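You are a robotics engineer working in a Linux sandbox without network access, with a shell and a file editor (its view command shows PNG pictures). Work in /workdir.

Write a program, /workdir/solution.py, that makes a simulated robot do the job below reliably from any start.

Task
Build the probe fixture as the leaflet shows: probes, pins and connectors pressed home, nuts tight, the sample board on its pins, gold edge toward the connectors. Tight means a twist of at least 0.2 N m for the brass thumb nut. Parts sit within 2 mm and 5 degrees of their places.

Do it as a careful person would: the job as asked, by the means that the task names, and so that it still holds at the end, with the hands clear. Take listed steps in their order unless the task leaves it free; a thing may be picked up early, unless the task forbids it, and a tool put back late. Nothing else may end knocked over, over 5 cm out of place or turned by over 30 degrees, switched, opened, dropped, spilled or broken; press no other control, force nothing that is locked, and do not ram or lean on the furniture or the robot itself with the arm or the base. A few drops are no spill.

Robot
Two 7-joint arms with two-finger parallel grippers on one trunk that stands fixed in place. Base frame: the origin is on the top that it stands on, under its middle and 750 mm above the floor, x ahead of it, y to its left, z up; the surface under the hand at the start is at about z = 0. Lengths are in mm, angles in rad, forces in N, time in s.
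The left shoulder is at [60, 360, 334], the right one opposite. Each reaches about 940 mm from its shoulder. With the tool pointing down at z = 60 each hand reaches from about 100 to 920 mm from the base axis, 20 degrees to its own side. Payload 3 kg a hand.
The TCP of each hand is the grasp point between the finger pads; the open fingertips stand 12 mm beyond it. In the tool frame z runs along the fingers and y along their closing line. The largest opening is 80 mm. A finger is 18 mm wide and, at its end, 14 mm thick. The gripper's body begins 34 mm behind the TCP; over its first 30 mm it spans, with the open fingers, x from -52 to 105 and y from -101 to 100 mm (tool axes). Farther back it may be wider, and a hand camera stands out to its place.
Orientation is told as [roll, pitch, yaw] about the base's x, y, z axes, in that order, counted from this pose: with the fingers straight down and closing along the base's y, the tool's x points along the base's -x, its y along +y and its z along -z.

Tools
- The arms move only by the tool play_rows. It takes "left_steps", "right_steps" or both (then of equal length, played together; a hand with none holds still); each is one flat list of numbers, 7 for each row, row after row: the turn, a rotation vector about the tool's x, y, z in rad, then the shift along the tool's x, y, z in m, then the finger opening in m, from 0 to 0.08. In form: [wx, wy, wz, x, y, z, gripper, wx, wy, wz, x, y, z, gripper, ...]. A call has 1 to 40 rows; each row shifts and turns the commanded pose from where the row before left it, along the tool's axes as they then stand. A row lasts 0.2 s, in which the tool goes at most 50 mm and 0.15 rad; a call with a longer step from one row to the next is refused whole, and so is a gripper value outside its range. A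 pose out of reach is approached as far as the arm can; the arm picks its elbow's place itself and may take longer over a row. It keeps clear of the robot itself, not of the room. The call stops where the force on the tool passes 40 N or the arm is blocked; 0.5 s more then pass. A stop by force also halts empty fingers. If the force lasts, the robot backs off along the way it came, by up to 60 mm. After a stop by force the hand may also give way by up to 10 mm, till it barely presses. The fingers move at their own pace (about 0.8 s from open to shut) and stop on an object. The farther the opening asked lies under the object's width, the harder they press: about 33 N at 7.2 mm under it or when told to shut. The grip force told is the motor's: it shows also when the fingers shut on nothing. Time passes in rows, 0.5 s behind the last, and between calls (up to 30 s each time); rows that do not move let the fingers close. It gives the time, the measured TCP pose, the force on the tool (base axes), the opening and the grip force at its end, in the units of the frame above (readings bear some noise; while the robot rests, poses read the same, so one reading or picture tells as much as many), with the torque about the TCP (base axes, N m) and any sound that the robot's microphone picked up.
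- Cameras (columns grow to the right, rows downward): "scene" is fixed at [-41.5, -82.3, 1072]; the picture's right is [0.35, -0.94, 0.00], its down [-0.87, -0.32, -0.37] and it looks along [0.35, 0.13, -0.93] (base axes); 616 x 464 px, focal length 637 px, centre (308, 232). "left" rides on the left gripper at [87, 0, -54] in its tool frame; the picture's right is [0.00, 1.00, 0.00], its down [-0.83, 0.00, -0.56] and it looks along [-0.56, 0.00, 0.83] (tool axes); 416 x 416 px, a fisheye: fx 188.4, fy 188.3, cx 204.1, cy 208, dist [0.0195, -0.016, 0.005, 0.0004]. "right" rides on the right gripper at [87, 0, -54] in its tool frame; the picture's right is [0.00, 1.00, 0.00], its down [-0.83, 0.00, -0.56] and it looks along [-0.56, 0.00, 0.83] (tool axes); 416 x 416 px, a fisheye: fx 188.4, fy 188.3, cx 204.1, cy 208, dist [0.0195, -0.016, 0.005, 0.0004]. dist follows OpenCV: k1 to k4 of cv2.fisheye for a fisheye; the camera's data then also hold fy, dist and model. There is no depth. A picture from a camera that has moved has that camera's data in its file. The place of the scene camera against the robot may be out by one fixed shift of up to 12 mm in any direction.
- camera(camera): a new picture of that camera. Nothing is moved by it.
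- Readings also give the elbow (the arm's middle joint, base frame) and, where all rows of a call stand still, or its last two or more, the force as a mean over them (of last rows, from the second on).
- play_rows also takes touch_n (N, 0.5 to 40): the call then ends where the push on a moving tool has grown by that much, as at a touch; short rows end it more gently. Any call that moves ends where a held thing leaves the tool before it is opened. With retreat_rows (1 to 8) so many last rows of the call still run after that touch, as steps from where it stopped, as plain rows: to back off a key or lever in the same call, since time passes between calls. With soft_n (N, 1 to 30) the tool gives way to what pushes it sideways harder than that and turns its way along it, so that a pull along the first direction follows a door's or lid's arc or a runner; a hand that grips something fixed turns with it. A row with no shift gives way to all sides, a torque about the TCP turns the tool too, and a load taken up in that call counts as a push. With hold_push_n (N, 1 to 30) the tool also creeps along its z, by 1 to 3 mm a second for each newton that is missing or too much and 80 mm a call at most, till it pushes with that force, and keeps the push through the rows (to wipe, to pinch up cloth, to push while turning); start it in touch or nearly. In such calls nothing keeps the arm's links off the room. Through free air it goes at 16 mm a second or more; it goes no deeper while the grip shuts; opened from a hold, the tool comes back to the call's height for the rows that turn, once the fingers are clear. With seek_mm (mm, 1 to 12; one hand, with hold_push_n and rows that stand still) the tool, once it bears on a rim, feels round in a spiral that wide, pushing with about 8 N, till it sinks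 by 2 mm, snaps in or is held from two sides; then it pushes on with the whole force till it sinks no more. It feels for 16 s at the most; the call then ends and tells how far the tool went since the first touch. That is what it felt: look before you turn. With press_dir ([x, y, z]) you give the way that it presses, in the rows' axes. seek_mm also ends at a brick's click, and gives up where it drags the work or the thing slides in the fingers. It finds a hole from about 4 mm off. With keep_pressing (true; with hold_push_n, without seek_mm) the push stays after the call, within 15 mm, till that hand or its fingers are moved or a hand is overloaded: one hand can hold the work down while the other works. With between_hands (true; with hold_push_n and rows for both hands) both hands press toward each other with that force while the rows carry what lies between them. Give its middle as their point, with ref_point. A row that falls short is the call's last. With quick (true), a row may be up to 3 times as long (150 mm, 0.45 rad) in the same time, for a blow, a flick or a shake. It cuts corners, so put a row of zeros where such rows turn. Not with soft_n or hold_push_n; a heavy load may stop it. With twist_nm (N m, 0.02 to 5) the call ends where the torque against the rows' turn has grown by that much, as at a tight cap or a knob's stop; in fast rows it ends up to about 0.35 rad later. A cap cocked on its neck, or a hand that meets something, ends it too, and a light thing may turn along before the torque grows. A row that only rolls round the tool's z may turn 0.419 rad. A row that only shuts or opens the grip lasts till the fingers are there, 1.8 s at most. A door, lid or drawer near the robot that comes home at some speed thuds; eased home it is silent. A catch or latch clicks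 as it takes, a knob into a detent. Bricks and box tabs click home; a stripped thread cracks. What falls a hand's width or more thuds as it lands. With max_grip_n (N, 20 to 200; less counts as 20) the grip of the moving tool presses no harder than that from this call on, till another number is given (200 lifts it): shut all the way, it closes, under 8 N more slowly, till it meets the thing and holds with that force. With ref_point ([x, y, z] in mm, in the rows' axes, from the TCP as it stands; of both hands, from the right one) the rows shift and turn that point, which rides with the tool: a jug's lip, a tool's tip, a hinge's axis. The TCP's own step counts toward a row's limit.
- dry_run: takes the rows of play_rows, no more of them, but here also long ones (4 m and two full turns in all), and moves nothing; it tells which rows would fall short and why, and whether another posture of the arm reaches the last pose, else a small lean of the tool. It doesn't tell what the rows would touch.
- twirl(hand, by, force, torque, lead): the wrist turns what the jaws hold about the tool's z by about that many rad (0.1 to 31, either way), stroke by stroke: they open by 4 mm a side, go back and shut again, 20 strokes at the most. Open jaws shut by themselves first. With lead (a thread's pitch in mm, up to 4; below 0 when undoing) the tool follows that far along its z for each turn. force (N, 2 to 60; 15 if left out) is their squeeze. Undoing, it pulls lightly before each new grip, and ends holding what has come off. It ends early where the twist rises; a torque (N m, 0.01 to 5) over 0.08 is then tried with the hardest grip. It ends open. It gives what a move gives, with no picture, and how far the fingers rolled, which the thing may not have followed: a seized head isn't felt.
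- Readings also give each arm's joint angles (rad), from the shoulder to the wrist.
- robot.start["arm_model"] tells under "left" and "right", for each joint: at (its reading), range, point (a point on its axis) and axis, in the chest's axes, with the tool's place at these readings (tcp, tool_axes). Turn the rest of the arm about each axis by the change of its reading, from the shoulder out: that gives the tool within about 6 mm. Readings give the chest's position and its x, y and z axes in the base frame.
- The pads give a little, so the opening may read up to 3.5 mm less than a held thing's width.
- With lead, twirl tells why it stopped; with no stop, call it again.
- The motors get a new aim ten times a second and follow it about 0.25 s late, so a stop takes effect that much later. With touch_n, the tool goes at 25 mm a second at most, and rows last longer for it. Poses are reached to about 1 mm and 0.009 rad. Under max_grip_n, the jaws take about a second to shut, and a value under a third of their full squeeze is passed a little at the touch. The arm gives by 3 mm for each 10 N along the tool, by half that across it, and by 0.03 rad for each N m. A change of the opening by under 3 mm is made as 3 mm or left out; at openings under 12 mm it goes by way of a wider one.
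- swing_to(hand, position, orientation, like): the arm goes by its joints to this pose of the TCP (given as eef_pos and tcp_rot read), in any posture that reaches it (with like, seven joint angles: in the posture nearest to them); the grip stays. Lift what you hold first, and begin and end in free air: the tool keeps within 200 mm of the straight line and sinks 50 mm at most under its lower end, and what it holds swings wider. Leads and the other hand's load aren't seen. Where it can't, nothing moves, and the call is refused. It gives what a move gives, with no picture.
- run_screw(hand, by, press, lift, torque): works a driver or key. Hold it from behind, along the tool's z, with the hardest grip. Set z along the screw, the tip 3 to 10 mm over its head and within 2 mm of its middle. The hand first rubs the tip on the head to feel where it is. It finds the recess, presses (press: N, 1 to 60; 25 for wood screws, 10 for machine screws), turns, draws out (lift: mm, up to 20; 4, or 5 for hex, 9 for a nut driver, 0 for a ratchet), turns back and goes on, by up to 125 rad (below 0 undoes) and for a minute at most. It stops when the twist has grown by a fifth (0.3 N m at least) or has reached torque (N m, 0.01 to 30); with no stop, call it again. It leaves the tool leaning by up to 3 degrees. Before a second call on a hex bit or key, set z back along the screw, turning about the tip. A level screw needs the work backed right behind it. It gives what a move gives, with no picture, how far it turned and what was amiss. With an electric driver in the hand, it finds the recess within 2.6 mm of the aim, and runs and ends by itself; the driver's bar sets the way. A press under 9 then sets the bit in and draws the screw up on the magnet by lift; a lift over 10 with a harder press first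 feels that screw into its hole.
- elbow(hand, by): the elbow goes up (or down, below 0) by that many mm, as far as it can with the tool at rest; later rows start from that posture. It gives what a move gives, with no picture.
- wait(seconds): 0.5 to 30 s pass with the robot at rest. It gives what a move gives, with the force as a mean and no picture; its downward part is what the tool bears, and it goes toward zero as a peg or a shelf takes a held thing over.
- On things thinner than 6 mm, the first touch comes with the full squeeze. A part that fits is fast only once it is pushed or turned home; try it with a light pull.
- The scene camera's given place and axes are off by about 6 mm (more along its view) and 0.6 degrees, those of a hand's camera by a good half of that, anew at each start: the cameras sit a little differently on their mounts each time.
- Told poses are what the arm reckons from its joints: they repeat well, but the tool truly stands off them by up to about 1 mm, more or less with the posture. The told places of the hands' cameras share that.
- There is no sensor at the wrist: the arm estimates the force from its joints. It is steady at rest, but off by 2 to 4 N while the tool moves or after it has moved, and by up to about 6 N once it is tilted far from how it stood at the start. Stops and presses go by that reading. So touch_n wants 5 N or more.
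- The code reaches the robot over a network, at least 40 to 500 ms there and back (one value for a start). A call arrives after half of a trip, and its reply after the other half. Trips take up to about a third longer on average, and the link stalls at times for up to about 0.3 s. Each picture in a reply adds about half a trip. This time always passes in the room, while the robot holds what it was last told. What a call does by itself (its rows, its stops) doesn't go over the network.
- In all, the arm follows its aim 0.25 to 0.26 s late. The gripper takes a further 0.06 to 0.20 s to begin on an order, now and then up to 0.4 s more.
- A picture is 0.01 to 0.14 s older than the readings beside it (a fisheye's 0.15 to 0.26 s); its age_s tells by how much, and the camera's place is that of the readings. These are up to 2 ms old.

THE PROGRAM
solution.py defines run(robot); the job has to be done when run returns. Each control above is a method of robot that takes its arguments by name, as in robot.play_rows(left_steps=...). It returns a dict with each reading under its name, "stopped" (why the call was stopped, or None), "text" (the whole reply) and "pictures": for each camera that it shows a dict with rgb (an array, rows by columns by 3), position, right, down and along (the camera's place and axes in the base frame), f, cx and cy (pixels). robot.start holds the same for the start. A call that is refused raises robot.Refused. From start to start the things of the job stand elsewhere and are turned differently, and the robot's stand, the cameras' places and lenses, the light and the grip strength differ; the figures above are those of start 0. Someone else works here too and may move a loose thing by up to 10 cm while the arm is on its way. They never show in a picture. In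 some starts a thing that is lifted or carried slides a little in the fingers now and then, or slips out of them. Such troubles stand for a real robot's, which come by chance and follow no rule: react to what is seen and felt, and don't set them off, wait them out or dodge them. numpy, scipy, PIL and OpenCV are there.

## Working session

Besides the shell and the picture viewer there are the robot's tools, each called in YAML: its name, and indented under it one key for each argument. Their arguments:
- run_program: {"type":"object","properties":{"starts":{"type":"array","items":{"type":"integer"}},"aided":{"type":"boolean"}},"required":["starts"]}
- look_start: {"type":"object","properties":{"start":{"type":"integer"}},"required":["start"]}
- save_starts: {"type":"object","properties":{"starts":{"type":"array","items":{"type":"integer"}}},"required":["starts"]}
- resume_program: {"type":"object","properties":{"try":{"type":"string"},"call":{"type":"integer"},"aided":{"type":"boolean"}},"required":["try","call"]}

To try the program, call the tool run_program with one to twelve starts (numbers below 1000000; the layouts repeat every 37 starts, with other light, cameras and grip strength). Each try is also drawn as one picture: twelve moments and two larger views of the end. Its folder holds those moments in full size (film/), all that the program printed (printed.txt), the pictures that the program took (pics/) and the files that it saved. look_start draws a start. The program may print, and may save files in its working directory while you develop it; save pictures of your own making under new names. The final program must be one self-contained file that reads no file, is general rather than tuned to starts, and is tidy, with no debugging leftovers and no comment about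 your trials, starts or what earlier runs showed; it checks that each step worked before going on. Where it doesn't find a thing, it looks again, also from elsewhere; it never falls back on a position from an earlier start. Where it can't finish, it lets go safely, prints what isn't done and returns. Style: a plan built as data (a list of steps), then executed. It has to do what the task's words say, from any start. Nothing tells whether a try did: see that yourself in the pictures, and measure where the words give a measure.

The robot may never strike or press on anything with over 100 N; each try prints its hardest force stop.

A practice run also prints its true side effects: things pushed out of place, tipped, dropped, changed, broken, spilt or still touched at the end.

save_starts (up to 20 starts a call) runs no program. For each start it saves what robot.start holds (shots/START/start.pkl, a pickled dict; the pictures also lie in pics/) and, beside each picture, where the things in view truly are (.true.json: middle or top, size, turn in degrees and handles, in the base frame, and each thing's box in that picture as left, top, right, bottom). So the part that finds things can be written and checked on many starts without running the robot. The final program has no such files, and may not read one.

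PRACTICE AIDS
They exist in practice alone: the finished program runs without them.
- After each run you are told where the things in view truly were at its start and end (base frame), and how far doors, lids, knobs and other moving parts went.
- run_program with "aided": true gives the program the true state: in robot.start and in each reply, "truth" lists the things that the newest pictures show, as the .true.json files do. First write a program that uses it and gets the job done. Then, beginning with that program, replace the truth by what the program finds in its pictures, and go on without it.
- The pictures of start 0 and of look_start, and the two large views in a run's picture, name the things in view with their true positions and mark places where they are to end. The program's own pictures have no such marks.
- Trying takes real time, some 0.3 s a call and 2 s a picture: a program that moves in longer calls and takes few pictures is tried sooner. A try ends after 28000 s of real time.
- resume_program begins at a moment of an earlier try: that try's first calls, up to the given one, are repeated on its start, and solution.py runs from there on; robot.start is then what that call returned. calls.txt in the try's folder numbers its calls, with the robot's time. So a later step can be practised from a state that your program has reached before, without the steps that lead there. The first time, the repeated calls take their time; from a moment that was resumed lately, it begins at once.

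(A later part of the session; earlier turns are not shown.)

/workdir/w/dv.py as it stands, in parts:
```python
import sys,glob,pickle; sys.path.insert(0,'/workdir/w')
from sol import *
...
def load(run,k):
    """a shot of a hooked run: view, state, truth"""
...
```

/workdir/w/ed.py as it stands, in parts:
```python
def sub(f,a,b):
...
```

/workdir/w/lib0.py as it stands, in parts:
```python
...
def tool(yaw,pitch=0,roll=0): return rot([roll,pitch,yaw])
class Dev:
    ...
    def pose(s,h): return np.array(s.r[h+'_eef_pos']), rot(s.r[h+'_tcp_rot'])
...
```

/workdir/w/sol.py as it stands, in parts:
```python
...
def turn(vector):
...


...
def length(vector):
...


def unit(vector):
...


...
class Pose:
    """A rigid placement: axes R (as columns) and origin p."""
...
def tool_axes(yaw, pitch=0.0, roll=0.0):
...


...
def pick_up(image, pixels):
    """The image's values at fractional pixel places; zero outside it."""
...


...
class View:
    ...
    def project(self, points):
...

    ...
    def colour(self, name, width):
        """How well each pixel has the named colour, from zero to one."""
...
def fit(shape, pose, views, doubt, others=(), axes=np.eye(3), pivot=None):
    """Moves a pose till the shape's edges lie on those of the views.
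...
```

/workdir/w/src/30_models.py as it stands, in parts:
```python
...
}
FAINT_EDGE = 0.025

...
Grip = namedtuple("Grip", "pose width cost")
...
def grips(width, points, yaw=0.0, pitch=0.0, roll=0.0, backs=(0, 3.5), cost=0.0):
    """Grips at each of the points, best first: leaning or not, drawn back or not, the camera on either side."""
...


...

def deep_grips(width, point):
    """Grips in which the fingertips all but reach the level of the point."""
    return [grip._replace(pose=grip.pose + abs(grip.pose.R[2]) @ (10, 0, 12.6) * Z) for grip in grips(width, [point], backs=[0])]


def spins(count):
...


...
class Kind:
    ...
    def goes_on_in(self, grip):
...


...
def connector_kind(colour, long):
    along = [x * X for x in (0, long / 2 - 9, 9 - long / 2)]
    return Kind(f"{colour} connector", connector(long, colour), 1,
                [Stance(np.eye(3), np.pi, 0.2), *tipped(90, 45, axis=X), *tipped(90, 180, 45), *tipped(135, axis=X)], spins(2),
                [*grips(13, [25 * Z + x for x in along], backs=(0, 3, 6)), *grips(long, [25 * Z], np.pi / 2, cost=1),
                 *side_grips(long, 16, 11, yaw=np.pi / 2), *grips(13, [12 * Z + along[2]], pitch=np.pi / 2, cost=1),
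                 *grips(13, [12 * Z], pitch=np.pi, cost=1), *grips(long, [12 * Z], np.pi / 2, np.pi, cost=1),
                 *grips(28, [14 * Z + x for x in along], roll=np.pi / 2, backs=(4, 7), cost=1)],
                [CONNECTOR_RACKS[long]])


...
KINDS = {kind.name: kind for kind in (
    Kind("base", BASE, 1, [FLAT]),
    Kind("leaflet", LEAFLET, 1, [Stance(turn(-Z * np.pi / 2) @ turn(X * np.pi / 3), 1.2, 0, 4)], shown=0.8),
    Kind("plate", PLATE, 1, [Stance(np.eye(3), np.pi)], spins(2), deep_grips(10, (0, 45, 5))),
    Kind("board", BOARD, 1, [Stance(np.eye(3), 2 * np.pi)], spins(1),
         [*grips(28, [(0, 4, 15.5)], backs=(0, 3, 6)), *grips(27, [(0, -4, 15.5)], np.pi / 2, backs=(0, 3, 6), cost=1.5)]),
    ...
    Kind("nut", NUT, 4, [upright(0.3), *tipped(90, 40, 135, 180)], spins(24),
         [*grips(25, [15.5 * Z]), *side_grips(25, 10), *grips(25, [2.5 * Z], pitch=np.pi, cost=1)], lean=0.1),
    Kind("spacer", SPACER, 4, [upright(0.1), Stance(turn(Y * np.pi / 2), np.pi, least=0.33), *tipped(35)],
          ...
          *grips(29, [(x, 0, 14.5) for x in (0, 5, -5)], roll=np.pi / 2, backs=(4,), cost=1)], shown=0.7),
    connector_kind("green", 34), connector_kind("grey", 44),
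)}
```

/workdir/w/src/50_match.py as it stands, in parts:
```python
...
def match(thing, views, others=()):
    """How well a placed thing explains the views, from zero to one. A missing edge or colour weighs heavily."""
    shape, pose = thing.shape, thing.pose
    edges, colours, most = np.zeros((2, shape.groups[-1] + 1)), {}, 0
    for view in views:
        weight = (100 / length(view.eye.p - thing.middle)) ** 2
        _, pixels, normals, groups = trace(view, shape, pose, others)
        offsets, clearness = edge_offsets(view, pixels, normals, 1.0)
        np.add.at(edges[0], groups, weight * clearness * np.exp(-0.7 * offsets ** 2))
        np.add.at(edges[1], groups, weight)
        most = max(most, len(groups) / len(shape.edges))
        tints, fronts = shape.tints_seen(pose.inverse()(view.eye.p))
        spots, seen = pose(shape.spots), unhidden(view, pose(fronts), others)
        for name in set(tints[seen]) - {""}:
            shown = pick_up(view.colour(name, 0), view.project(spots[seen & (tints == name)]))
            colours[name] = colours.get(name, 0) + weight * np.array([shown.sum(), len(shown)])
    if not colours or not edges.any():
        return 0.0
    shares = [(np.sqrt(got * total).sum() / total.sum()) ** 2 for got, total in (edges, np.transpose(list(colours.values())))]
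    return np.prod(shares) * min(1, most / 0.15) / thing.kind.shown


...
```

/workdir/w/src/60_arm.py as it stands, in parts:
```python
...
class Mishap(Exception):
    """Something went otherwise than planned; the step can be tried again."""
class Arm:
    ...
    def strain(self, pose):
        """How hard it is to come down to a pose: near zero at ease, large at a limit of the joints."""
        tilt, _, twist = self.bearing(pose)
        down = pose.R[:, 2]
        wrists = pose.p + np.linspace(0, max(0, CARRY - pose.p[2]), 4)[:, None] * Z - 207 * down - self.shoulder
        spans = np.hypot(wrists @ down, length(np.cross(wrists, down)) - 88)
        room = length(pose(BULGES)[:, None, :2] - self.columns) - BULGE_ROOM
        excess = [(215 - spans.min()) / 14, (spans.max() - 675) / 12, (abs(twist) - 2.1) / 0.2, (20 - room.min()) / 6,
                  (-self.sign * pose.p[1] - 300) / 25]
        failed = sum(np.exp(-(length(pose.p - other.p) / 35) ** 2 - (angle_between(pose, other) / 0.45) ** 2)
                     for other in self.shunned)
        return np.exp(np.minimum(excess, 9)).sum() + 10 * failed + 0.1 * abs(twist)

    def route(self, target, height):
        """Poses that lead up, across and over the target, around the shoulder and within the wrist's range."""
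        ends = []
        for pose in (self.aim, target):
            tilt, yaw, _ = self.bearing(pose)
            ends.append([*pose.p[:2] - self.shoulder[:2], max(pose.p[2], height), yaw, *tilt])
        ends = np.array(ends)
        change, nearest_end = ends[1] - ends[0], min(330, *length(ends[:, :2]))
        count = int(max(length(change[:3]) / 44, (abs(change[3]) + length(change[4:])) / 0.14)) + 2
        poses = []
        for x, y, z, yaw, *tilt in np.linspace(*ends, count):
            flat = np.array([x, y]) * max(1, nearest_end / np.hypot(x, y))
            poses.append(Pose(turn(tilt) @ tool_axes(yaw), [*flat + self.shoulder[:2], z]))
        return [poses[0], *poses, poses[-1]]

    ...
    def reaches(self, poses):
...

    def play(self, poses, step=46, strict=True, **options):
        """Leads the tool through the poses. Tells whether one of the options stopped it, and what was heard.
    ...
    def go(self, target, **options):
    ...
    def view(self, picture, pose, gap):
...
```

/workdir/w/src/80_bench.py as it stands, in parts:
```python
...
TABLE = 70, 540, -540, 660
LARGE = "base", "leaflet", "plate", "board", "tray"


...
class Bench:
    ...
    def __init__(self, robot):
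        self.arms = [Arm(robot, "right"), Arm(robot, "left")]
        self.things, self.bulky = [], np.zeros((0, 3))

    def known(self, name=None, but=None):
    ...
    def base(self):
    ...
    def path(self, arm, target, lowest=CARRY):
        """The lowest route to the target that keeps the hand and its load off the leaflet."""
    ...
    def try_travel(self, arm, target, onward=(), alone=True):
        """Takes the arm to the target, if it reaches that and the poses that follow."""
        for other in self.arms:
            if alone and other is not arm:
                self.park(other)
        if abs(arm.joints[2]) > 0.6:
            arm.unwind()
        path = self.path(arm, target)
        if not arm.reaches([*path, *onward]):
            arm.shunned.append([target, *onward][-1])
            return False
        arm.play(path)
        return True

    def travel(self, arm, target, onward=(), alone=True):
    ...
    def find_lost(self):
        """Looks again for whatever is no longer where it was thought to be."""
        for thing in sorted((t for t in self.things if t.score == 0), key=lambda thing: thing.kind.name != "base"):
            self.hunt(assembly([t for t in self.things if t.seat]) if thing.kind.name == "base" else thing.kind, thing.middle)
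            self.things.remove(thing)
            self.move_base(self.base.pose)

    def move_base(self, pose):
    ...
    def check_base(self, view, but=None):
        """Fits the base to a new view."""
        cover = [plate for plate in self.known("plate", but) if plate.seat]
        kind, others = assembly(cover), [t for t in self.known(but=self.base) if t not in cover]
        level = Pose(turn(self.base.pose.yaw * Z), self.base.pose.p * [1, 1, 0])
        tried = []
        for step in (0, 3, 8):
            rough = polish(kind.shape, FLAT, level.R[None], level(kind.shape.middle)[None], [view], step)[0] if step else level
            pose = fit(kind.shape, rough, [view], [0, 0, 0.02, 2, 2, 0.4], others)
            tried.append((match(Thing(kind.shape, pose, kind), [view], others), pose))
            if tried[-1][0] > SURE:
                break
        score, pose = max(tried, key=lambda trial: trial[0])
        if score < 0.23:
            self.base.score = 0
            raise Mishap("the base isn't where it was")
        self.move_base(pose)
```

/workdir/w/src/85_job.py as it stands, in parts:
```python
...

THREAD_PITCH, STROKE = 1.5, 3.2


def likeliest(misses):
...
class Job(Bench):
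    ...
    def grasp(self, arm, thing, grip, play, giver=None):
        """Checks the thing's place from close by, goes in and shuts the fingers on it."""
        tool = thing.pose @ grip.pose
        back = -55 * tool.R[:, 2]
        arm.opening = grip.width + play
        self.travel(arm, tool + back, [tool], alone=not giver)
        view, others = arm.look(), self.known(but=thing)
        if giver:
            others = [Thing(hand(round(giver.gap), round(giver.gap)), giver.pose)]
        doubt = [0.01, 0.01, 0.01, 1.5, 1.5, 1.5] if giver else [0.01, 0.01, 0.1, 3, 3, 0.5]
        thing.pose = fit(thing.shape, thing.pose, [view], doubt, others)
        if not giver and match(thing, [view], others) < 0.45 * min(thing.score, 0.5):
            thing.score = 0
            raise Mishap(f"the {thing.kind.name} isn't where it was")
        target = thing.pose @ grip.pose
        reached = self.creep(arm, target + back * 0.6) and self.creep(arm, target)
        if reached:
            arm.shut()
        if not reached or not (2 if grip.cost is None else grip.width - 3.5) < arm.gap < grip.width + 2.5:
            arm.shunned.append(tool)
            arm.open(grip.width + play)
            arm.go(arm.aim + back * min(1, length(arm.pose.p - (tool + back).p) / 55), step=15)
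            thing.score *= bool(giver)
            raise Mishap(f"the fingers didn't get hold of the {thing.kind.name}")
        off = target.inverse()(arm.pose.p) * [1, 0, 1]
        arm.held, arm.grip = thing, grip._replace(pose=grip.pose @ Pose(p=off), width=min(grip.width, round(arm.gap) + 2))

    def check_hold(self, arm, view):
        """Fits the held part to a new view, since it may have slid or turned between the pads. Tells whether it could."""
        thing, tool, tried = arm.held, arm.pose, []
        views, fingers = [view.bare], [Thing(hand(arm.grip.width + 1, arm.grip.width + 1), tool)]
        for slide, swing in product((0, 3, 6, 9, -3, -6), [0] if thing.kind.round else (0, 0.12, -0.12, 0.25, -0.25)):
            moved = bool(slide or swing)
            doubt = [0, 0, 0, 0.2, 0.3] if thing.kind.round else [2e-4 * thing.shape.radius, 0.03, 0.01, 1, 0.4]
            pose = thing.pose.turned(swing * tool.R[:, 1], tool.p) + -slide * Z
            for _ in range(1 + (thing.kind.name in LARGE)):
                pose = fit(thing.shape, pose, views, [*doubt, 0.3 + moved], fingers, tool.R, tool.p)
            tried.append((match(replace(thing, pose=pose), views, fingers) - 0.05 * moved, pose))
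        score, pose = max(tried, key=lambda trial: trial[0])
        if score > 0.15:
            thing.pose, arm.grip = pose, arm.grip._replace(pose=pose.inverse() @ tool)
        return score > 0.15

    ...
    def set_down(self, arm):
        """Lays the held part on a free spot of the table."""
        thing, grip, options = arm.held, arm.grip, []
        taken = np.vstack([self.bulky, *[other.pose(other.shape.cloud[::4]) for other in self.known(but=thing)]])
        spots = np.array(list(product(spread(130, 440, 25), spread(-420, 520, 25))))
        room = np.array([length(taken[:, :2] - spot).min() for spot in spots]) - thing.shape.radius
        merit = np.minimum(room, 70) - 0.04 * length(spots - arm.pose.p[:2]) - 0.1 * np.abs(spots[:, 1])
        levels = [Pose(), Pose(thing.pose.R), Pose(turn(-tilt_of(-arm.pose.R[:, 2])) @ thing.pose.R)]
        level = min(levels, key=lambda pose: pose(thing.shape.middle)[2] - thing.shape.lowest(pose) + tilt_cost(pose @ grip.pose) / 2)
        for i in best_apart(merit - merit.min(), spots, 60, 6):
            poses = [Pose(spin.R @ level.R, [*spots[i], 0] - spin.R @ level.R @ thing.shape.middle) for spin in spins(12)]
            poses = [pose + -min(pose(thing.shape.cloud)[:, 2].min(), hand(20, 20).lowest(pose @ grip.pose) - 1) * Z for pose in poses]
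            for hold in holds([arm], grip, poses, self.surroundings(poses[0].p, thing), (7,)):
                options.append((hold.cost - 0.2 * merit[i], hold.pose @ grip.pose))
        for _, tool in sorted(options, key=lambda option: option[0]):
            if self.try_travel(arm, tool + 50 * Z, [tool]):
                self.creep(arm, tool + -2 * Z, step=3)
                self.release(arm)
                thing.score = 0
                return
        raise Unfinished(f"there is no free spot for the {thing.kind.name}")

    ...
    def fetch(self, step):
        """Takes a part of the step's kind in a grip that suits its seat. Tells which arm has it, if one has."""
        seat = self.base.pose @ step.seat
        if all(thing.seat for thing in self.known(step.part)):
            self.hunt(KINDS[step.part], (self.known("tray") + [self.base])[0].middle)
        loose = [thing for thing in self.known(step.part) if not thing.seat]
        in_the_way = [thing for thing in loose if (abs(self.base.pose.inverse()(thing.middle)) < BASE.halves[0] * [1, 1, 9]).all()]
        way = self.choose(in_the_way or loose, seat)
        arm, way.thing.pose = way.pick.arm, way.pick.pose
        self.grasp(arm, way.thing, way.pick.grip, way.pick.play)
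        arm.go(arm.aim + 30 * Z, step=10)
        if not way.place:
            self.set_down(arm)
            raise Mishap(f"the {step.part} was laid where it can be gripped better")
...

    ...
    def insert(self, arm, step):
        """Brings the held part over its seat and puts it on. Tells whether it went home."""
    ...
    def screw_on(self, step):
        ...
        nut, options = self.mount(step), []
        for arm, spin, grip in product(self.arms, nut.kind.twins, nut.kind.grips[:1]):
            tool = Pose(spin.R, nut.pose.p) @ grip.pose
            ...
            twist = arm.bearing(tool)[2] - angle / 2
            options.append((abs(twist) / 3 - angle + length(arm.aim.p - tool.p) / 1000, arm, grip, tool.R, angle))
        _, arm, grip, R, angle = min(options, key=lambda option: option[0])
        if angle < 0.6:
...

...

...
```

```bash
cd /workdir/w && cp -r src src_026 && cat > e.py <<'E'
from ed import sub
# glare
sub('50_match.py','''            shown = pick_up(view.colour(name, 0), view.project(spots[seen & (tints == name)]))
            colours[name] = colours.get(name, 0) + weight * np.array([shown.sum(), len(shown)])''','''            pixels = view.project(spots[seen & (tints == name)])
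            telling = np.where(pick_up(view.rgb, pixels).max(1) > GLARE, 0.1, 1)
            shown = pick_up(view.colour(name, 0), pixels)
            colours[name] = colours.get(name, 0) + weight * np.array([shown @ telling, telling.sum()])''')
sub('30_models.py','FAINT_EDGE = 0.025','FAINT_EDGE, GLARE = 0.025, 235')
# grips
sub('30_models.py','''def deep_grips(width, point):
    """Grips in which the fingertips all but reach the level of the point."""
    return [grip._replace(pose=grip.pose + abs(grip.pose.R[2]) @ (10, 0, 12.6) * Z) for grip in grips(width, [point], backs=[0])]''',
'''def deep_grips(width, point, **how):
    """Grips in which the fingertips all but reach the level of the point."""
    return [grip._replace(pose=grip.pose + abs(grip.pose.R[2]) @ (10, 0, 12.6) * Z)
            for grip in grips(width, [point], backs=[0], **how)]''')
sub('30_models.py','''spins(2), deep_grips(10, (0, 45, 5))),''','''spins(2),
         [*deep_grips(10, (0, 45, 5)), *deep_grips(43, (0, 45, 5), yaw=np.pi / 2, cost=7)]),''')
sub('30_models.py','lean=0.1)','lean=0.3)')
# arm
sub('60_arm.py','(215 - spans.min()) / 14','(220 - spans.min()) / 8')
sub('60_arm.py','''        change, nearest_end = ends[1] - ends[0], min(330, *length(ends[:, :2]))
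''','''        change = ends[1] - ends[0]
        closest = 300 if self.held and self.held.kind.name in LARGE else min(330, *length(ends[:, :2]))
''')
sub('60_arm.py','''        poses = []
        for x, y, z, yaw, *tilt in np.linspace(*ends, count):
            flat = np.array([x, y]) * max(1, nearest_end / np.hypot(x, y))
            poses.append(Pose(turn(tilt) @ tool_axes(yaw), [*flat + self.shoulder[:2], z]))
        return [poses[0], *poses, poses[-1]]''','''        between = np.linspace(*ends, count)
        between[:, :2] *= np.maximum(1, closest / length(between[:, :2]))[:, None]
        return [Pose(turn(tilt) @ tool_axes(yaw), self.shoulder * [1, 1, 0] + [x, y, z])
                for x, y, z, yaw, *tilt in (ends[0], *between, ends[1])]''')
sub('80_bench.py','''LARGE = "base", "leaflet", "plate", "board", "tray"
''','')
sub('30_models.py','''    connector_kind("green", 34), connector_kind("grey", 44),
)}
''','''    connector_kind("green", 34), connector_kind("grey", 44),
)}
LARGE = "base", "leaflet", "plate", "board", "tray"
''')
# bench
sub('80_bench.py','''        path = self.path(arm, target)
        if not arm.reaches([*path, *onward]):
            arm.shunned.append([target, *onward][-1])
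            return False
        arm.play(path)
        return True''','''        path = self.path(arm, target)
        arm.shunned.append([target, *onward][-1])
        if not arm.reaches([*path, *onward]):
            return False
        arm.play(path)
        arm.shunned.pop()
        return True''')
sub('80_bench.py','''"""Takes the arm to the target, if it reaches that and the poses that follow."""''','''"""Takes the arm to the target, if it reaches that and the poses that follow. If not, the last is shunned."""''')
sub('80_bench.py','''        self.things, self.bulky = [], np.zeros((0, 3))
''','''        self.things, self.trusted, self.bulky = [], [], np.zeros((0, 3))
''')
sub('80_bench.py','''        """Looks again for whatever is no longer where it was thought to be."""
        for thing''','''        """Looks again for whatever seems no longer to be where it was. What is there after all is trusted for a while."""
        self.trusted = []
        for thing''')
sub('80_bench.py','''            self.things.remove(thing)
            self.move_base''','''            self.things.remove(thing)
            self.trusted += [found for found in self.known(thing.kind.name) if length(found.middle - thing.middle) < 4]
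            self.move_base''')
sub('80_bench.py','''        if score < 0.23:
            self.base.score = 0
            raise Mishap("the base isn't where it was")
        self.move_base(pose)''','''        if score > 0.2:
            self.move_base(pose)
        elif self.base not in self.trusted:
            self.base.score = 0
            raise Mishap("the base doesn't seem to be where it was")''')
# job
sub('85_job.py','''        if not giver and match(thing, [view], others) < 0.45 * min(thing.score, 0.5):
            thing.score = 0
            raise Mishap(f"the {thing.kind.name} isn't where it was")
''','''        if giver or match(replace(thing, pose=pose), [view], others) > 0.45 * min(thing.score, 0.5):
            thing.pose = pose
        elif thing not in self.trusted:
            thing.score = 0
            raise Mishap(f"the {thing.kind.name} doesn't seem to be where it was")
''')
sub('85_job.py','''        thing.pose = fit(thing.shape, thing.pose, [view], doubt, others)
''','''        pose = fit(thing.shape, thing.pose, [view], doubt, others)
''')
sub('85_job.py','''views, fingers) - 0.05 * moved, pose))''','''views, fingers) - 0.05 * bool(slide) - 0.4 * abs(swing), pose))''')
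sub('85_job.py','''        merit = np.minimum(room, 70) - 0.04 * length(spots - arm.pose.p[:2]) - 0.1 * np.abs(spots[:, 1])
''','''        trunk = length(spots[:, None] - np.vstack([one.columns for one in self.arms])).min(1) - thing.shape.radius
        merit = (np.minimum(room, 70) + 0.25 * np.minimum(trunk, 240) - 0.04 * length(spots - arm.pose.p[:2])
                 - 0.1 * np.abs(spots[:, 1]))
''')
sub('85_job.py','''        arm.go(arm.aim + 30 * Z, step=10)
        if not way.place:''','''        self.lift(arm)
        if not way.place:''')
sub('85_job.py','''    def check_hold(self''','''    def lift(self, arm):
        """Raises the part just grasped. One beside an arm's column is drawn away first, lest it catch there."""
        cloud, away = arm.held.pose(arm.held.shape.cloud), 0
        for one in self.arms:
            near = length((cloud - one.shoulder)[:, :2]).min()
            away = away + unit((arm.held.middle - one.shoulder) * [1, 1, 0]) * max(0, 125 - near)
        arm.play([arm.aim + 9 * Z, arm.aim + 12 * Z + away, arm.aim + 30 * Z + away], step=10)

    def check_hold(self''')
sub('85_job.py','''        for arm, spin, grip in product(self.arms, nut.kind.twins, nut.kind.grips[:1]):''','''        grips = [grip for grip in nut.kind.grips if nut.kind.goes_on_in(grip) and length(grip.pose.p - NUT_GRIP) < 0.1]
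        for arm, spin, grip in product(self.arms, nut.kind.twins, grips):''')
sub('85_job.py','''            options.append((abs(twist) / 3 - angle + length(arm.aim.p - tool.p) / 1000, arm, grip, tool.R, angle))''','''            cost = 1.3 * grip.cost + abs(twist) / 3 - angle + length(arm.aim.p - tool.p) / 1000
            options.append((cost, arm, grip, tool.R, angle))''')
E
python3 e.py && python3 - <<'E'
import sys; sys.path.insert(0,'/workdir/w')
from ed import sub
sub('85_job.py','''        grips = [grip for grip in nut.kind.grips if nut.kind.goes_on_in(grip) and length(grip.pose.p - NUT_GRIP) < 0.1]
        for arm, spin, grip in product(self.arms, nut.kind.twins, grips):''','''        for arm, spin, grip in product(self.arms, nut.kind.twins, TURNING_GRIPS):''')
sub('85_job.py','''THREAD_PITCH, STROKE = 1.5, 3.2
''','''THREAD_PITCH, STROKE = 1.5, 3.2
TURNING_GRIPS = [Grip(Pose(tool_axes(0, lean), 15.5 * Z), 25, 4 * abs(lean)) for lean in (0, 0.13, -0.13, 0.26, -0.26)]
''')
sub('85_job.py','cost = 1.3 * grip.cost + abs','cost = grip.cost + abs')
E
python3 build.py && cat > t64.py <<'E'
from dv import *
for run,k in (('026_start2',99),('026_start2',104),('026_start2',107),('026_start26',82)):
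    s=load(run,k); t=min((t for t in s.things if t.kind.name=='nut'),key=lambda t:length(t.middle-s.tool.p)); O=[o for o in s.things if o is not t]
    t.pose=fit(t.shape,t.pose,[s.view],[0.01,0.01,0.1,3,3,0.5],O); print(run,k,round(match(t,[s.view],O),2),pick_up(s.view.rgb,s.view.project(t.pose([[8,0,15.4],[-8,0,15.4],[0,8,15.4]]))).round().tolist())
print([(g.width,round(g.cost,1)) for g in KINDS['plate'].grips])
E
python3 t64.py
```

```text
026_start2 99 0.2 [[255.0, 254.0, 198.0], [255.0, 254.0, 216.0], [255.0, 254.0, 182.0]]
026_start2 104 0.18 [[239.0, 231.0, 206.0], [239.0, 232.0, 194.0], [240.0, 232.0, 188.0]]
026_start2 107 0.26 [[255.0, 252.0, 195.0], [255.0, 253.0, 218.0], [255.0, 253.0, 182.0]]
026_start26 82 0.29 [[248.0, 244.0, 213.0], [250.0, 248.0, 190.0], [249.0, 245.0, 188.0]]
[(10, np.float64(0.0)), (10, np.float64(0.0)), (10, np.float64(0.8)), (10, np.float64(0.8)), (10, np.float64(0.8)), (10, np.float64(0.8)), (10, np.float64(1.6)), (10, np.float64(1.6)), (10, np.float64(1.6)), (10, np.float64(1.6)), (10, np.float64(2.4)), (10, np.float64(2.4)), (43, np.float64(7.0)), (43, np.float64(7.0)), (43, np.float64(7.8)), (43, np.float64(7.8)), (43, np.float64(7.8)), (43, np.float64(7.8)), (43, np.float64(8.6)), (43, np.float64(8.6)), (43, np.float64(8.6)), (43, np.float64(8.6)), (43, np.float64(9.4)), (43, np.float64(9.4)), (43, np.float64(9.4))]
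```

```bash
cd /workdir/w && ls && wc -l src/*.py && cat extra.py && free -m
```

```text
__pycache__
a.txt
arm1.py
b.txt
ba0.py
ba1.pkl
build.py
cal_013_start1.pkl
cal_013_start12.pkl
cal_013_start17.pkl
cal_013_start2.pkl
cal_013_start20.pkl
cal_013_start24.pkl
cal_013_start26.pkl
cal_013_start28.pkl
cal_013_start3.pkl
cal_013_start6.pkl
cal_013_start8.pkl
cal_013_start9.pkl
cam0.py
drift.py
dv.py
e.py
ed.py
extra.py
found_013_start28.pkl
found_013_start9.pkl
hook.py
hyp.pkl
ins.py
lg.py
lg.sh
lib0.py
m.png
m2.png
m3.png
mont.py
nuts.py
o1.txt
o2.txt
oldworld
ov_board.pkl
ov_green.pkl
ov_grey.pkl
ov_nut.pkl
ov_pin.pkl
ov_plate.pkl
ov_probe.pkl
ov_spacer.pkl
p0.pkl
pk.py
sh.py
smoke.py
sol.py
src
src_024
src_026
src_v0
sv.py
t1.py
t10.py
t11.py
t12.py
t13.py
t14.py
t15.py
t16.py
t17.py
t18.py
t19.py
t2.py
t20.py
t21.py
t22.py
t23.py
t24.py
t25.py
t26.py
t27.py
t28.py
t29.py
t3.py
t30.py
t31.py
t32.py
t33.py
t34.py
t35.py
t36.py
t37.py
t38.py
t39.py
t4.py
t40.py
t41.py
t42.py
t43.py
t44.py
t5.py
t50.py
t51.py
t52.py
t53.py
t54.py
t55.py
t56.py
t57.py
t58.py
t59.py
t6.py
t60.py
t61.py
t62.py
t63.py
t64.py
t7.py
t8.py
t9.py
tab.py
v.py
v1.py
v2.py
world_013_start1.pkl
world_013_start12.pkl
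world_013_start17.pkl
world_013_start2.pkl
world_013_start20.pkl
world_013_start24.pkl
world_013_start26.pkl
world_013_start28.pkl
world_013_start3.pkl
world_013_start6.pkl
world_013_start8.pkl
world_013_start9.pkl
x1.py
   96 src/10_head.py
  117 src/20_shape.py
  174 src/30_models.py
  177 src/40_view.py
  228 src/50_match.py
  170 src/60_arm.py
  142 src/70_plan.py
  219 src/80_bench.py
  375 src/85_job.py
   36 src/90_plan.py
 1734 total
RECHECK=True
               total        used        free      shared  buff/cache   available
Mem:            3984         356        3391          13         466        3628
Swap:              0           0           0
```

```bash
cd /workdir/w && cat src/10_head.py src/20_shape.py src/30_models.py
```

```text
"""Builds the probe fixture with two arms and their hand cameras.

Lengths are in mm and angles in rad. Things are modelled as a few rods and blocks, whose
edges and colours are matched to the pictures. PLAN, at the end, lists the steps of the job.
"""
from collections import namedtuple
from copy import copy
from dataclasses import dataclass, replace
from functools import lru_cache
from itertools import product

import cv2
import numpy as np
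from scipy.spatial.transform import Rotation

# ---------------------------------------------------------------- geometry

X, Y, Z = np.eye(3)


def turn(vector):
    return Rotation.from_rotvec(vector).as_matrix()


def turn_of(matrix):
    return Rotation.from_matrix(matrix).as_rotvec()


def length(vector):
    return np.linalg.norm(vector, axis=-1)


def unit(vector):
    return vector / (length(vector)[..., None] + 1e-9)


def beyond(vector, leeway):
    """The part of a vector that exceeds the leeway."""
    return unit(vector) * max(0, length(vector) - leeway)


def wrap(angle, period=2 * np.pi):
    return (angle + period / 2) % period - period / 2


def spread(low, high, step):
    """The middles of equal pieces of low..high, none longer than step."""
    count = max(1, int(np.ceil((high - low) / step)))
    return low + (np.arange(count) + 0.5) * (high - low) / count


class Pose:
    """A rigid placement: axes R (as columns) and origin p."""

    def __init__(self, R=np.eye(3), p=(0, 0, 0)):
        self.R, self.p = np.array(R, float), np.array(p, float)

    def __call__(self, points):
        return np.asarray(points) @ self.R.T + self.p

    def __matmul__(self, other):
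        return Pose(self.R @ other.R, self(other.p))

    def __add__(self, shift):
        return Pose(self.R, self.p + shift)

    def inverse(self):
        return Pose(self.R.T, -self.R.T @ self.p)

    def turned(self, vector, pivot):
        R = turn(vector)
        return Pose(R @ self.R, R @ (self.p - pivot) + pivot)

    @property
    def yaw(self):
        return np.arctan2(self.R[1, 0], self.R[0, 0])


def tool_axes(yaw, pitch=0.0, roll=0.0):
    return Rotation.from_euler("xyz", [roll, pitch, yaw]).as_matrix() @ np.diag([-1.0, 1, -1])


def tilt_of(direction):
    """The turn that takes the vertical to a direction."""
    return unit(np.cross(Z, direction)) * np.arccos(np.clip(direction[2], -1, 1))


def angle_between(one, other):
    return np.arccos(np.clip(((one.R * other.R).sum() - 1) / 2, -1, 1))


def around(point, reach):
    """A square area: least and most x, then y."""
    return point[0] - reach, point[0] + reach, point[1] - reach, point[1] + reach


# ---------------------------------------------------------------- shapes

Solid = namedtuple("Solid", "middle half round colour")


def rod(radius, low, high, colour=None, x=0, y=0):
    return Solid((x, y, (low + high) / 2), (radius, radius, (high - low) / 2), True, colour)


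def block(long, wide, low, high, colour=None, x=0, y=0):
    return Solid((x, y, (low + high) / 2), (long / 2, wide / 2, (high - low) / 2), False, colour)


def hole(radius, level, x=0, y=0):
    return rod(radius, level, level, None, x, y)


def edges_of(solid, step):
    """Rows of: place (3), direction (3), the two faces' normals (3, 3), radius, angle from the eye."""
    middle, half, none = np.array(solid.middle, float), np.array(solid.half, float), np.zeros(3)
    if solid.round:
        for side, angle in product((-1, 1) if half[2] else (1 if middle[2] else -1,), spread(0, 2 * np.pi, min(1.0, step / half[0]))):
            yield [*(middle + side * half[2] * Z), *none, *(side * Z), *none, half[0], angle]
        for side, level in product((-1, 1) if half[2] else (), spread(-half[2], half[2], step)):
            yield [*(middle + level * Z), *Z, *Z, *-Z, half[0], side * np.pi / 2]
        return
    for (i, j, k), a, b in product(((0, 1, 2), (1, 2, 0), (2, 0, 1)), (-1, 1), (-1, 1)):
        along, first, second = np.eye(3)[i], a * np.eye(3)[j], b * np.eye(3)[k]
        for t in spread(-half[i], half[i], step * max(1, half[i] / 30)) if half[i] > 2 else ():
            yield [*(middle + t * along + (first + second) * half), *along, *first, *second, 0, 0]


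def points_in(solid, step, reach=1.0):
    """A grid of points through the solid, out to the given share of its size."""
    lines = [np.linspace(-h, h, int(np.ceil(2 * h / step)) + 1) for h in np.array(solid.half) * reach]
    grid = np.array(list(product(*lines)))
    if solid.round:
        grid[:, :2] *= np.minimum(1, solid.half[0] * reach / (length(grid[:, :2]) + 1e-9))[:, None]
    return grid + solid.middle


class Shape:
    """Rods along z and blocks, in a thing's own frame. The first solid is its main body."""

    def __init__(self, *solids, step=3.0, middle=None):
        self.solids = solids
        self.bulk = [s for s in solids if s.half[2] > 0]
        self.middles = np.array([s.middle for s in self.bulk], float)
        self.halves = np.array([s.half for s in self.bulk], float)
        self.round = np.array([s.round for s in self.bulk])
        self.middle = np.array(middle or solids[0].middle, float)
        self.radius = (length(self.middles - self.middle) + length(self.halves)).max()
        self.edges = np.array([row for s in solids for row in edges_of(s, step)], np.float32)
        alike = np.hstack([self.edges[:, 3:13], (self.edges[:, 13] * self.edges[:, 5])[:, None]])
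        self.groups = np.concatenate([[0], np.cumsum(np.diff(alike, axis=0).any(1))])
        cloud = np.vstack([points_in(s, max(5, step / 3)) for s in self.bulk])
        self.cloud = cloud[self.gap(cloud) > -0.5]
        self.core = points_in(solids[0], max(4, max(solids[0].half) / 3), 0.6)
        spots = [(p, s.colour) for s in self.bulk if s.colour
                 for p in points_in(s, max(6, max(s.half) / 3), 0.7 if max(s.half) > 10 else 0.55)]
        self.spots = np.array([p for p, _ in spots], np.float32).reshape(-1, 3)
        self.tints = np.array([colour for _, colour in spots])

    def outline(self, eye, stride=1):
        """Edge points, their directions and which face the eye, for eyes (n, 3) in the own frame."""
        place, direction, first, second = (self.edges[::stride, i:i + 3] for i in (0, 3, 6, 9))
        radius, angle = self.edges[::stride, 12:13], self.edges[::stride, 13]
        sight = eye[:, None] - place
        bearing = np.arctan2(sight[..., 1], sight[..., 0]) + angle
        cos, sin = np.cos(bearing), np.sin(bearing)
        outward, onward = np.stack([cos, sin, 0 * cos], -1), np.stack([-sin, cos, 0 * cos], -1)
        rim = ~direction.any(1)
        facing = ((sight * first).sum(-1) > 0) | ((sight * second).sum(-1) > 0) | (rim & (np.cos(angle) > 0))
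        return place + radius * outward, direction + rim[:, None] * onward, facing

    def entries(self, eye, points, grow=0.0):
        """For each point and solid: at what share of the way from the eye the solid is entered."""
        start, way = eye - self.middles, (points - eye)[:, None] + 1e-7
        half = self.halves + grow
        ends = np.stack([(-half - start) / way, (half - start) / way])
        enter, leave = ends.min(0).max(-1), ends.max(0).min(-1)
        a, b = (way[..., :2] ** 2).sum(-1), (way * start)[..., :2].sum(-1)
        square = b * b - a * ((start[:, :2] ** 2).sum(-1) - half[:, 0] ** 2)
        root = np.sqrt(np.abs(square)) * np.sign(square)
        enter = np.where(self.round, np.maximum(enter, (-b - root) / a), enter)
        leave = np.where(self.round, np.minimum(leave, (-b + root) / a), leave)
        return np.where((enter < leave) & (enter > 0), enter, np.inf)

    def tints_seen(self, eye):
        """For each coloured spot: the colour that the eye meets on the way to it, and where."""
        entries = self.entries(eye, self.spots)
        fronts = eye + np.minimum(entries.min(1), 1)[:, None] * (self.spots - eye)
        return np.array([solid.colour or "" for solid in self.bulk])[entries.argmin(1)], fronts

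    def from_above(self, axes):
        """A copy without the edges and spots that mostly lie hidden when it rests with these axes."""
        eyes = self.middle + np.array([[110 * np.cos(a), 110 * np.sin(a), 200] for a in np.arange(12) * np.pi / 6]) @ axes
        points, _, facing = self.outline(eyes)
        shown = np.array([(self.entries(eye, row, -0.4) >= 1).all(1) for eye, row in zip(eyes, points)])
        spots = np.mean([self.tints_seen(eye)[0] == self.tints for eye in eyes], 0) > 0.45
        seen = copy(self)
        seen.edges = self.edges[(shown & facing).sum(0) > 0.6 * facing.sum(0)]
        seen.spots, seen.tints = self.spots[spots], self.tints[spots]
        return seen

    def lowest(self, pose):
        return (self.middles @ pose.R[2] - self.halves @ np.abs(pose.R[2])).min() + pose.p[2]

    def gap(self, points):
        """The distance of each point from the shape; below zero inside it."""
        offset = np.abs(np.asarray(points)[:, None] - self.middles)
        over = offset - self.halves
        over[:, self.round, 0] = length(offset[:, self.round, :2]) - self.halves[self.round, 0]
        over[:, self.round, 1] = -np.inf
        return (length(np.maximum(over, 0)) + np.minimum(over.max(-1), 0)).min(1)


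# ---------------------------------------------------------------- the things

# Colours against the gripper's white: log(R/G), log(B/G), leeway in both, least and most brightness.
COLOURS = {
    "red": (0.88, -0.07, 0.5, 0.3, 0.2, 2), "blue": (-0.37, 0.48, 0.3, 0.22, 0.2, 2),
    "green": (-0.65, -0.42, 0.45, 0.27, 0.2, 2), "brass": (0.18, -0.6, 0.17, 0.3, 0.2, 2),
    "yellow": (0.12, -0.42, 0.14, 0.2, 0.4, 2), "cyan": (-0.19, 0.03, 0.1, 0.06, 0.55, 2),
    "white": (0.03, -0.06, 0.09, 0.08, 0.65, 2), "grey": (-0.02, 0.0, 0.11, 0.12, 0.3, 0.95),
    "steel": (-0.1, 0.02, 0.24, 0.15, 0.12, 2), "black": (0, 0, 0.4, 0.4, 0.01, 0.47),
    "paper": (0.03, -0.04, 0.11, 0.09, 0.4, 2), "cloth": (0.15, -0.85, 0.15, 0.25, 0.3, 2),
}
FAINT_EDGE, GLARE = 0.025, 235

BASE_TOP, SOCKET_TOP, STUD_TOP = 35, 46, 79
SOCKETS = {"red": [(-28, 3), (28, 3), (28, 37)], "blue": [(0, 3), (-28, 37), (0, 37)]}
BUSHINGS = [(-56, 20), (56, 20)]
STUDS = [(-86, -18), (86, 58), (86, -18), (-86, 58)]

BASE = Shape(
    block(227, 168, 0, BASE_TOP, "cyan"),
    *[solid for colour, places in SOCKETS.items() for x, y in places
      for solid in (rod(5, BASE_TOP, SOCKET_TOP, colour, x, y), hole(2, SOCKET_TOP, x, y))],
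    *[solid for x, y in BUSHINGS for solid in (rod(7, BASE_TOP, SOCKET_TOP, None, x, y), hole(3.7, SOCKET_TOP, x, y))],
    *[rod(3.9, BASE_TOP, STUD_TOP, None, x, y) for x, y in STUDS],
    block(40, 10, BASE_TOP, SOCKET_TOP, "black", -45, -66), block(30, 10, BASE_TOP, SOCKET_TOP, "black", 45, -66), step=4)

PROBE_RACKS = list(product((-75, -25, 25), (-92, -46), [9]))
PIN_RACKS = [(75, -92, 9), (75, -46, 9)]
CONNECTOR_RACKS = {44: (-45, 92, 11), 34: (47, 92, 11)}
TRAY = Shape(
    block(200, 230, 0, 7, "grey"), *[rod(5.8, 7, 19, "black", x, y) for x, y, _ in PROBE_RACKS],
    *[rod(8, 7, 19, "black", x, y) for x, y, _ in PIN_RACKS], *[rod(3, 7, 19, None, x, 46) for x in (-75, -25, 25, 75)],
    *[block(long + 1.4, 14.3, 7, 21, "black", x, y) for long, (x, y, _) in CONNECTOR_RACKS.items()], step=4)

PLATE = Shape(
    block(204, 104, 0, 5, "yellow"), *[block(42.6, 9, 5, 18, "black", y=side * 45) for side in (-1, 1)],
    *[hole(4.1, 5, x, y - 20) for x, y in STUDS], *[hole(6.3, 5, x, y - 20) for x, y in BUSHINGS],
    *[hole(2.3, 5, x, y - 20) for places in SOCKETS.values() for x, y in places], step=4)
BOARD = Shape(
    block(136, 55.6, 0, 2.2, "green"), block(26.4, 27.8, 2.2, 18.3, "black", y=4),
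    block(102.6, 6.8, 1.8, 2.7, "yellow", y=-24.4), block(18.5, 12.6, 2.2, 11.5, "white", 34, 15),
    *[hole(2.5, 2.2, x, y - 20) for x, y in BUSHINGS], step=4)
LEAFLET = Shape(block(420, 305, -2, 0, "paper", y=152.5), step=3, middle=(0, 30, -1))
LEAFLET_STAND = Shape(block(450, 320, -140, 0, "paper", y=155), step=50)
PIN = Shape(rod(5.9, 10, 47, "steel"), rod(3.5, 0.5, 10), rod(2.2, 47, 55))
SPACER = Shape(rod(8.8, 0, 29, "white"), hole(4.1, 29), hole(4.1, 0))
NUT = Shape(rod(12.4, 4, 15.4, "brass"), rod(7.5, 0, 4, "brass"), hole(4.2, 15.4), hole(4.2, 0))


def probe(colour):
    return Shape(rod(5.4, 10, 24, colour), rod(1.5, 1.2, 10), rod(1.4, 24, 44))


def connector(long, colour):
    return Shape(block(long - 0.4, 12.7, 8.5, 28, colour), block(long - 7.5, 6, 0, 8.5, "black"))


@lru_cache(None)
def hand(narrow, wide):
    """The gripper in its tool frame. Each finger fills its way between the two openings."""
    fingers = [block(20, thick + (wide - narrow) / 2, low, high, y=side * (thick + (wide + narrow) / 2) / 2)
               for thick, low, high in ((14, -8, 12), (21, -18, -8), (29, -34, -18)) for side in (-1, 1)]
    return Shape(*fingers, block(44, 204, -110, -34), block(27, 34, -80, -45, x=-38.5),
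                 block(38, 34, -85, -49, x=91), rod(48, -260, -110), step=20)


MOUNT = Pose(Rotation.from_euler("zy", [np.pi / 2, -0.5968]).as_matrix(), (86.55, 0, -53.35))
PADS = Shape(*[block(17.8, 9, -6.3, 8.6, "black", y=side * 44.5) for side in (-1, 1)], step=2)

# A way to rest: its axes, the turn about the vertical after which it looks the same (0: any),
# how far it may lean, the level of its foot where that is certain, and the least score to be believed.
Stance = namedtuple("Stance", "axes period lean level least", defaults=(1.0, None, 0.28))

# A way to be held: the tool's pose in the part's frame, the width between the pads, and how poor a hold it is
# (None: a makeshift, in which the part shifts as the fingers shut).
Grip = namedtuple("Grip", "pose width cost")


def tipped(*degrees, axis=Y):
    return [Stance(turn(axis * np.radians(angle)), 2 * np.pi, least=0.37) for angle in degrees]


def upright(lean):
    return Stance(np.eye(3), 0, lean)


def grips(width, points, yaw=0.0, pitch=0.0, roll=0.0, backs=(0, 3.5), cost=0.0):
    """Grips at each of the points, best first: leaning or not, drawn back or not, the camera on either side."""
    leans = np.radians([0, 15, -15, 30, -30, 45, -45])
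    for (rank, point), lean, back, way in product(enumerate(points), leans, backs, (0, np.pi)):
        R = tool_axes(yaw, pitch, roll) @ turn(lean * Y) @ turn(way * Z)
        yield Grip(Pose(R, point - back * R[:, 2]), width, cost + 0.7 * rank + 3 * abs(lean) + 0.25 * back)


def side_grips(width, *levels, yaw=0.0, cost=0.5):
    return grips(width, [level * Z for level in levels], yaw, np.pi / 2, backs=(0, 4, 7), cost=cost)


def deep_grips(width, point, **how):
    """Grips in which the fingertips all but reach the level of the point."""
    return [grip._replace(pose=grip.pose + abs(grip.pose.R[2]) @ (10, 0, 12.6) * Z)
            for grip in grips(width, [point], backs=[0], **how)]


def spins(count):
    return [Pose(turn(2 * np.pi * i / count * Z)) for i in range(count)]


@dataclass(eq=False)
class Kind:
    """twins: the turns that leave it as it was; racks: its places on the tray; shown: the share of it that shows;
    lean: how far the tool may lean against it while it is put on."""
    name: str
    shape: Shape
    count: int
    stances: list
    twins: list = ()
    grips: list = ()
    racks: list = ()
    shown: float = 1.0
    lean: float = 1.0

    def __post_init__(self):
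        def fits(grip):
            fingers = hand(grip.width + 5, grip.width + 12)
            return (fingers.gap(grip.pose.inverse()(self.shape.cloud)).min() > 0.5
                    and self.shape.gap(grip.pose(fingers.cloud)).min() > 0.3)

        self.round = self.shape.solids[0].round
        self.grips = sorted(filter(fits, self.grips), key=lambda grip: grip.cost)

    def goes_on_in(self, grip):
        return abs(grip.pose.R[2, 2]) > np.cos(self.lean)


def probe_kind(colour):
    return Kind(f"{colour} probe", probe(colour), 3, [*tipped(90), upright(0.2), *tipped(45, 135)], spins(24),
                [*grips(11, [24.5 * Z], backs=(0, 2.5, 5)), *side_grips(11, 17, 6)], PROBE_RACKS)


def connector_kind(colour, long):
    along = [x * X for x in (0, long / 2 - 9, 9 - long / 2)]
    return Kind(f"{colour} connector", connector(long, colour), 1,
                [Stance(np.eye(3), np.pi, 0.2), *tipped(90, 45, axis=X), *tipped(90, 180, 45), *tipped(135, axis=X)], spins(2),
                [*grips(13, [25 * Z + x for x in along], backs=(0, 3, 6)), *grips(long, [25 * Z], np.pi / 2, cost=1),
                 *side_grips(long, 16, 11, yaw=np.pi / 2), *grips(13, [12 * Z + along[2]], pitch=np.pi / 2, cost=1),
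                 *grips(13, [12 * Z], pitch=np.pi, cost=1), *grips(long, [12 * Z], np.pi / 2, np.pi, cost=1),
                 *grips(28, [14 * Z + x for x in along], roll=np.pi / 2, backs=(4, 7), cost=1)],
                [CONNECTOR_RACKS[long]])


FLAT = Stance(np.eye(3), 2 * np.pi, 0, 0)
KINDS = {kind.name: kind for kind in (
    Kind("base", BASE, 1, [FLAT]),
    Kind("leaflet", LEAFLET, 1, [Stance(turn(-Z * np.pi / 2) @ turn(X * np.pi / 3), 1.2, 0, 4)], shown=0.8),
    Kind("plate", PLATE, 1, [Stance(np.eye(3), np.pi)], spins(2),
         [*deep_grips(10, (0, 45, 5)), *deep_grips(43, (0, 45, 5), yaw=np.pi / 2, cost=7)]),
    Kind("board", BOARD, 1, [Stance(np.eye(3), 2 * np.pi)], spins(1),
         [*grips(28, [(0, 4, 15.5)], backs=(0, 3, 6)), *grips(27, [(0, -4, 15.5)], np.pi / 2, backs=(0, 3, 6), cost=1.5)]),
    Kind("tray", TRAY, 1, [FLAT], shown=0.45),
    probe_kind("red"), probe_kind("blue"),
    Kind("pin", PIN, 2, [*tipped(90), upright(0.2)._replace(least=0.33), *tipped(45, 135)], spins(24),
         [*grips(12, [36 * Z, 42 * Z]), *side_grips(12, 28, 16)], PIN_RACKS),
    Kind("nut", NUT, 4, [upright(0.3), *tipped(90, 40, 135, 180)], spins(24),
         [*grips(25, [15.5 * Z]), *side_grips(25, 10), *grips(25, [2.5 * Z], pitch=np.pi, cost=1)], lean=0.3),
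    Kind("spacer", SPACER, 4, [upright(0.1), Stance(turn(Y * np.pi / 2), np.pi, least=0.33), *tipped(35)],
         spins(24) + [Pose(turn(np.pi * Y), 29 * Z) @ spin for spin in spins(24)],
         [*grips(17, [27 * Z, 30 * Z]), *side_grips(17, 14.5, 6),
          *grips(29, [(x, 0, 14.5) for x in (0, 5, -5)], roll=np.pi / 2, backs=(4,), cost=1)], shown=0.7),
    connector_kind("green", 34), connector_kind("grey", 44),
)}
LARGE = "base", "leaflet", "plate", "board", "tray"
```

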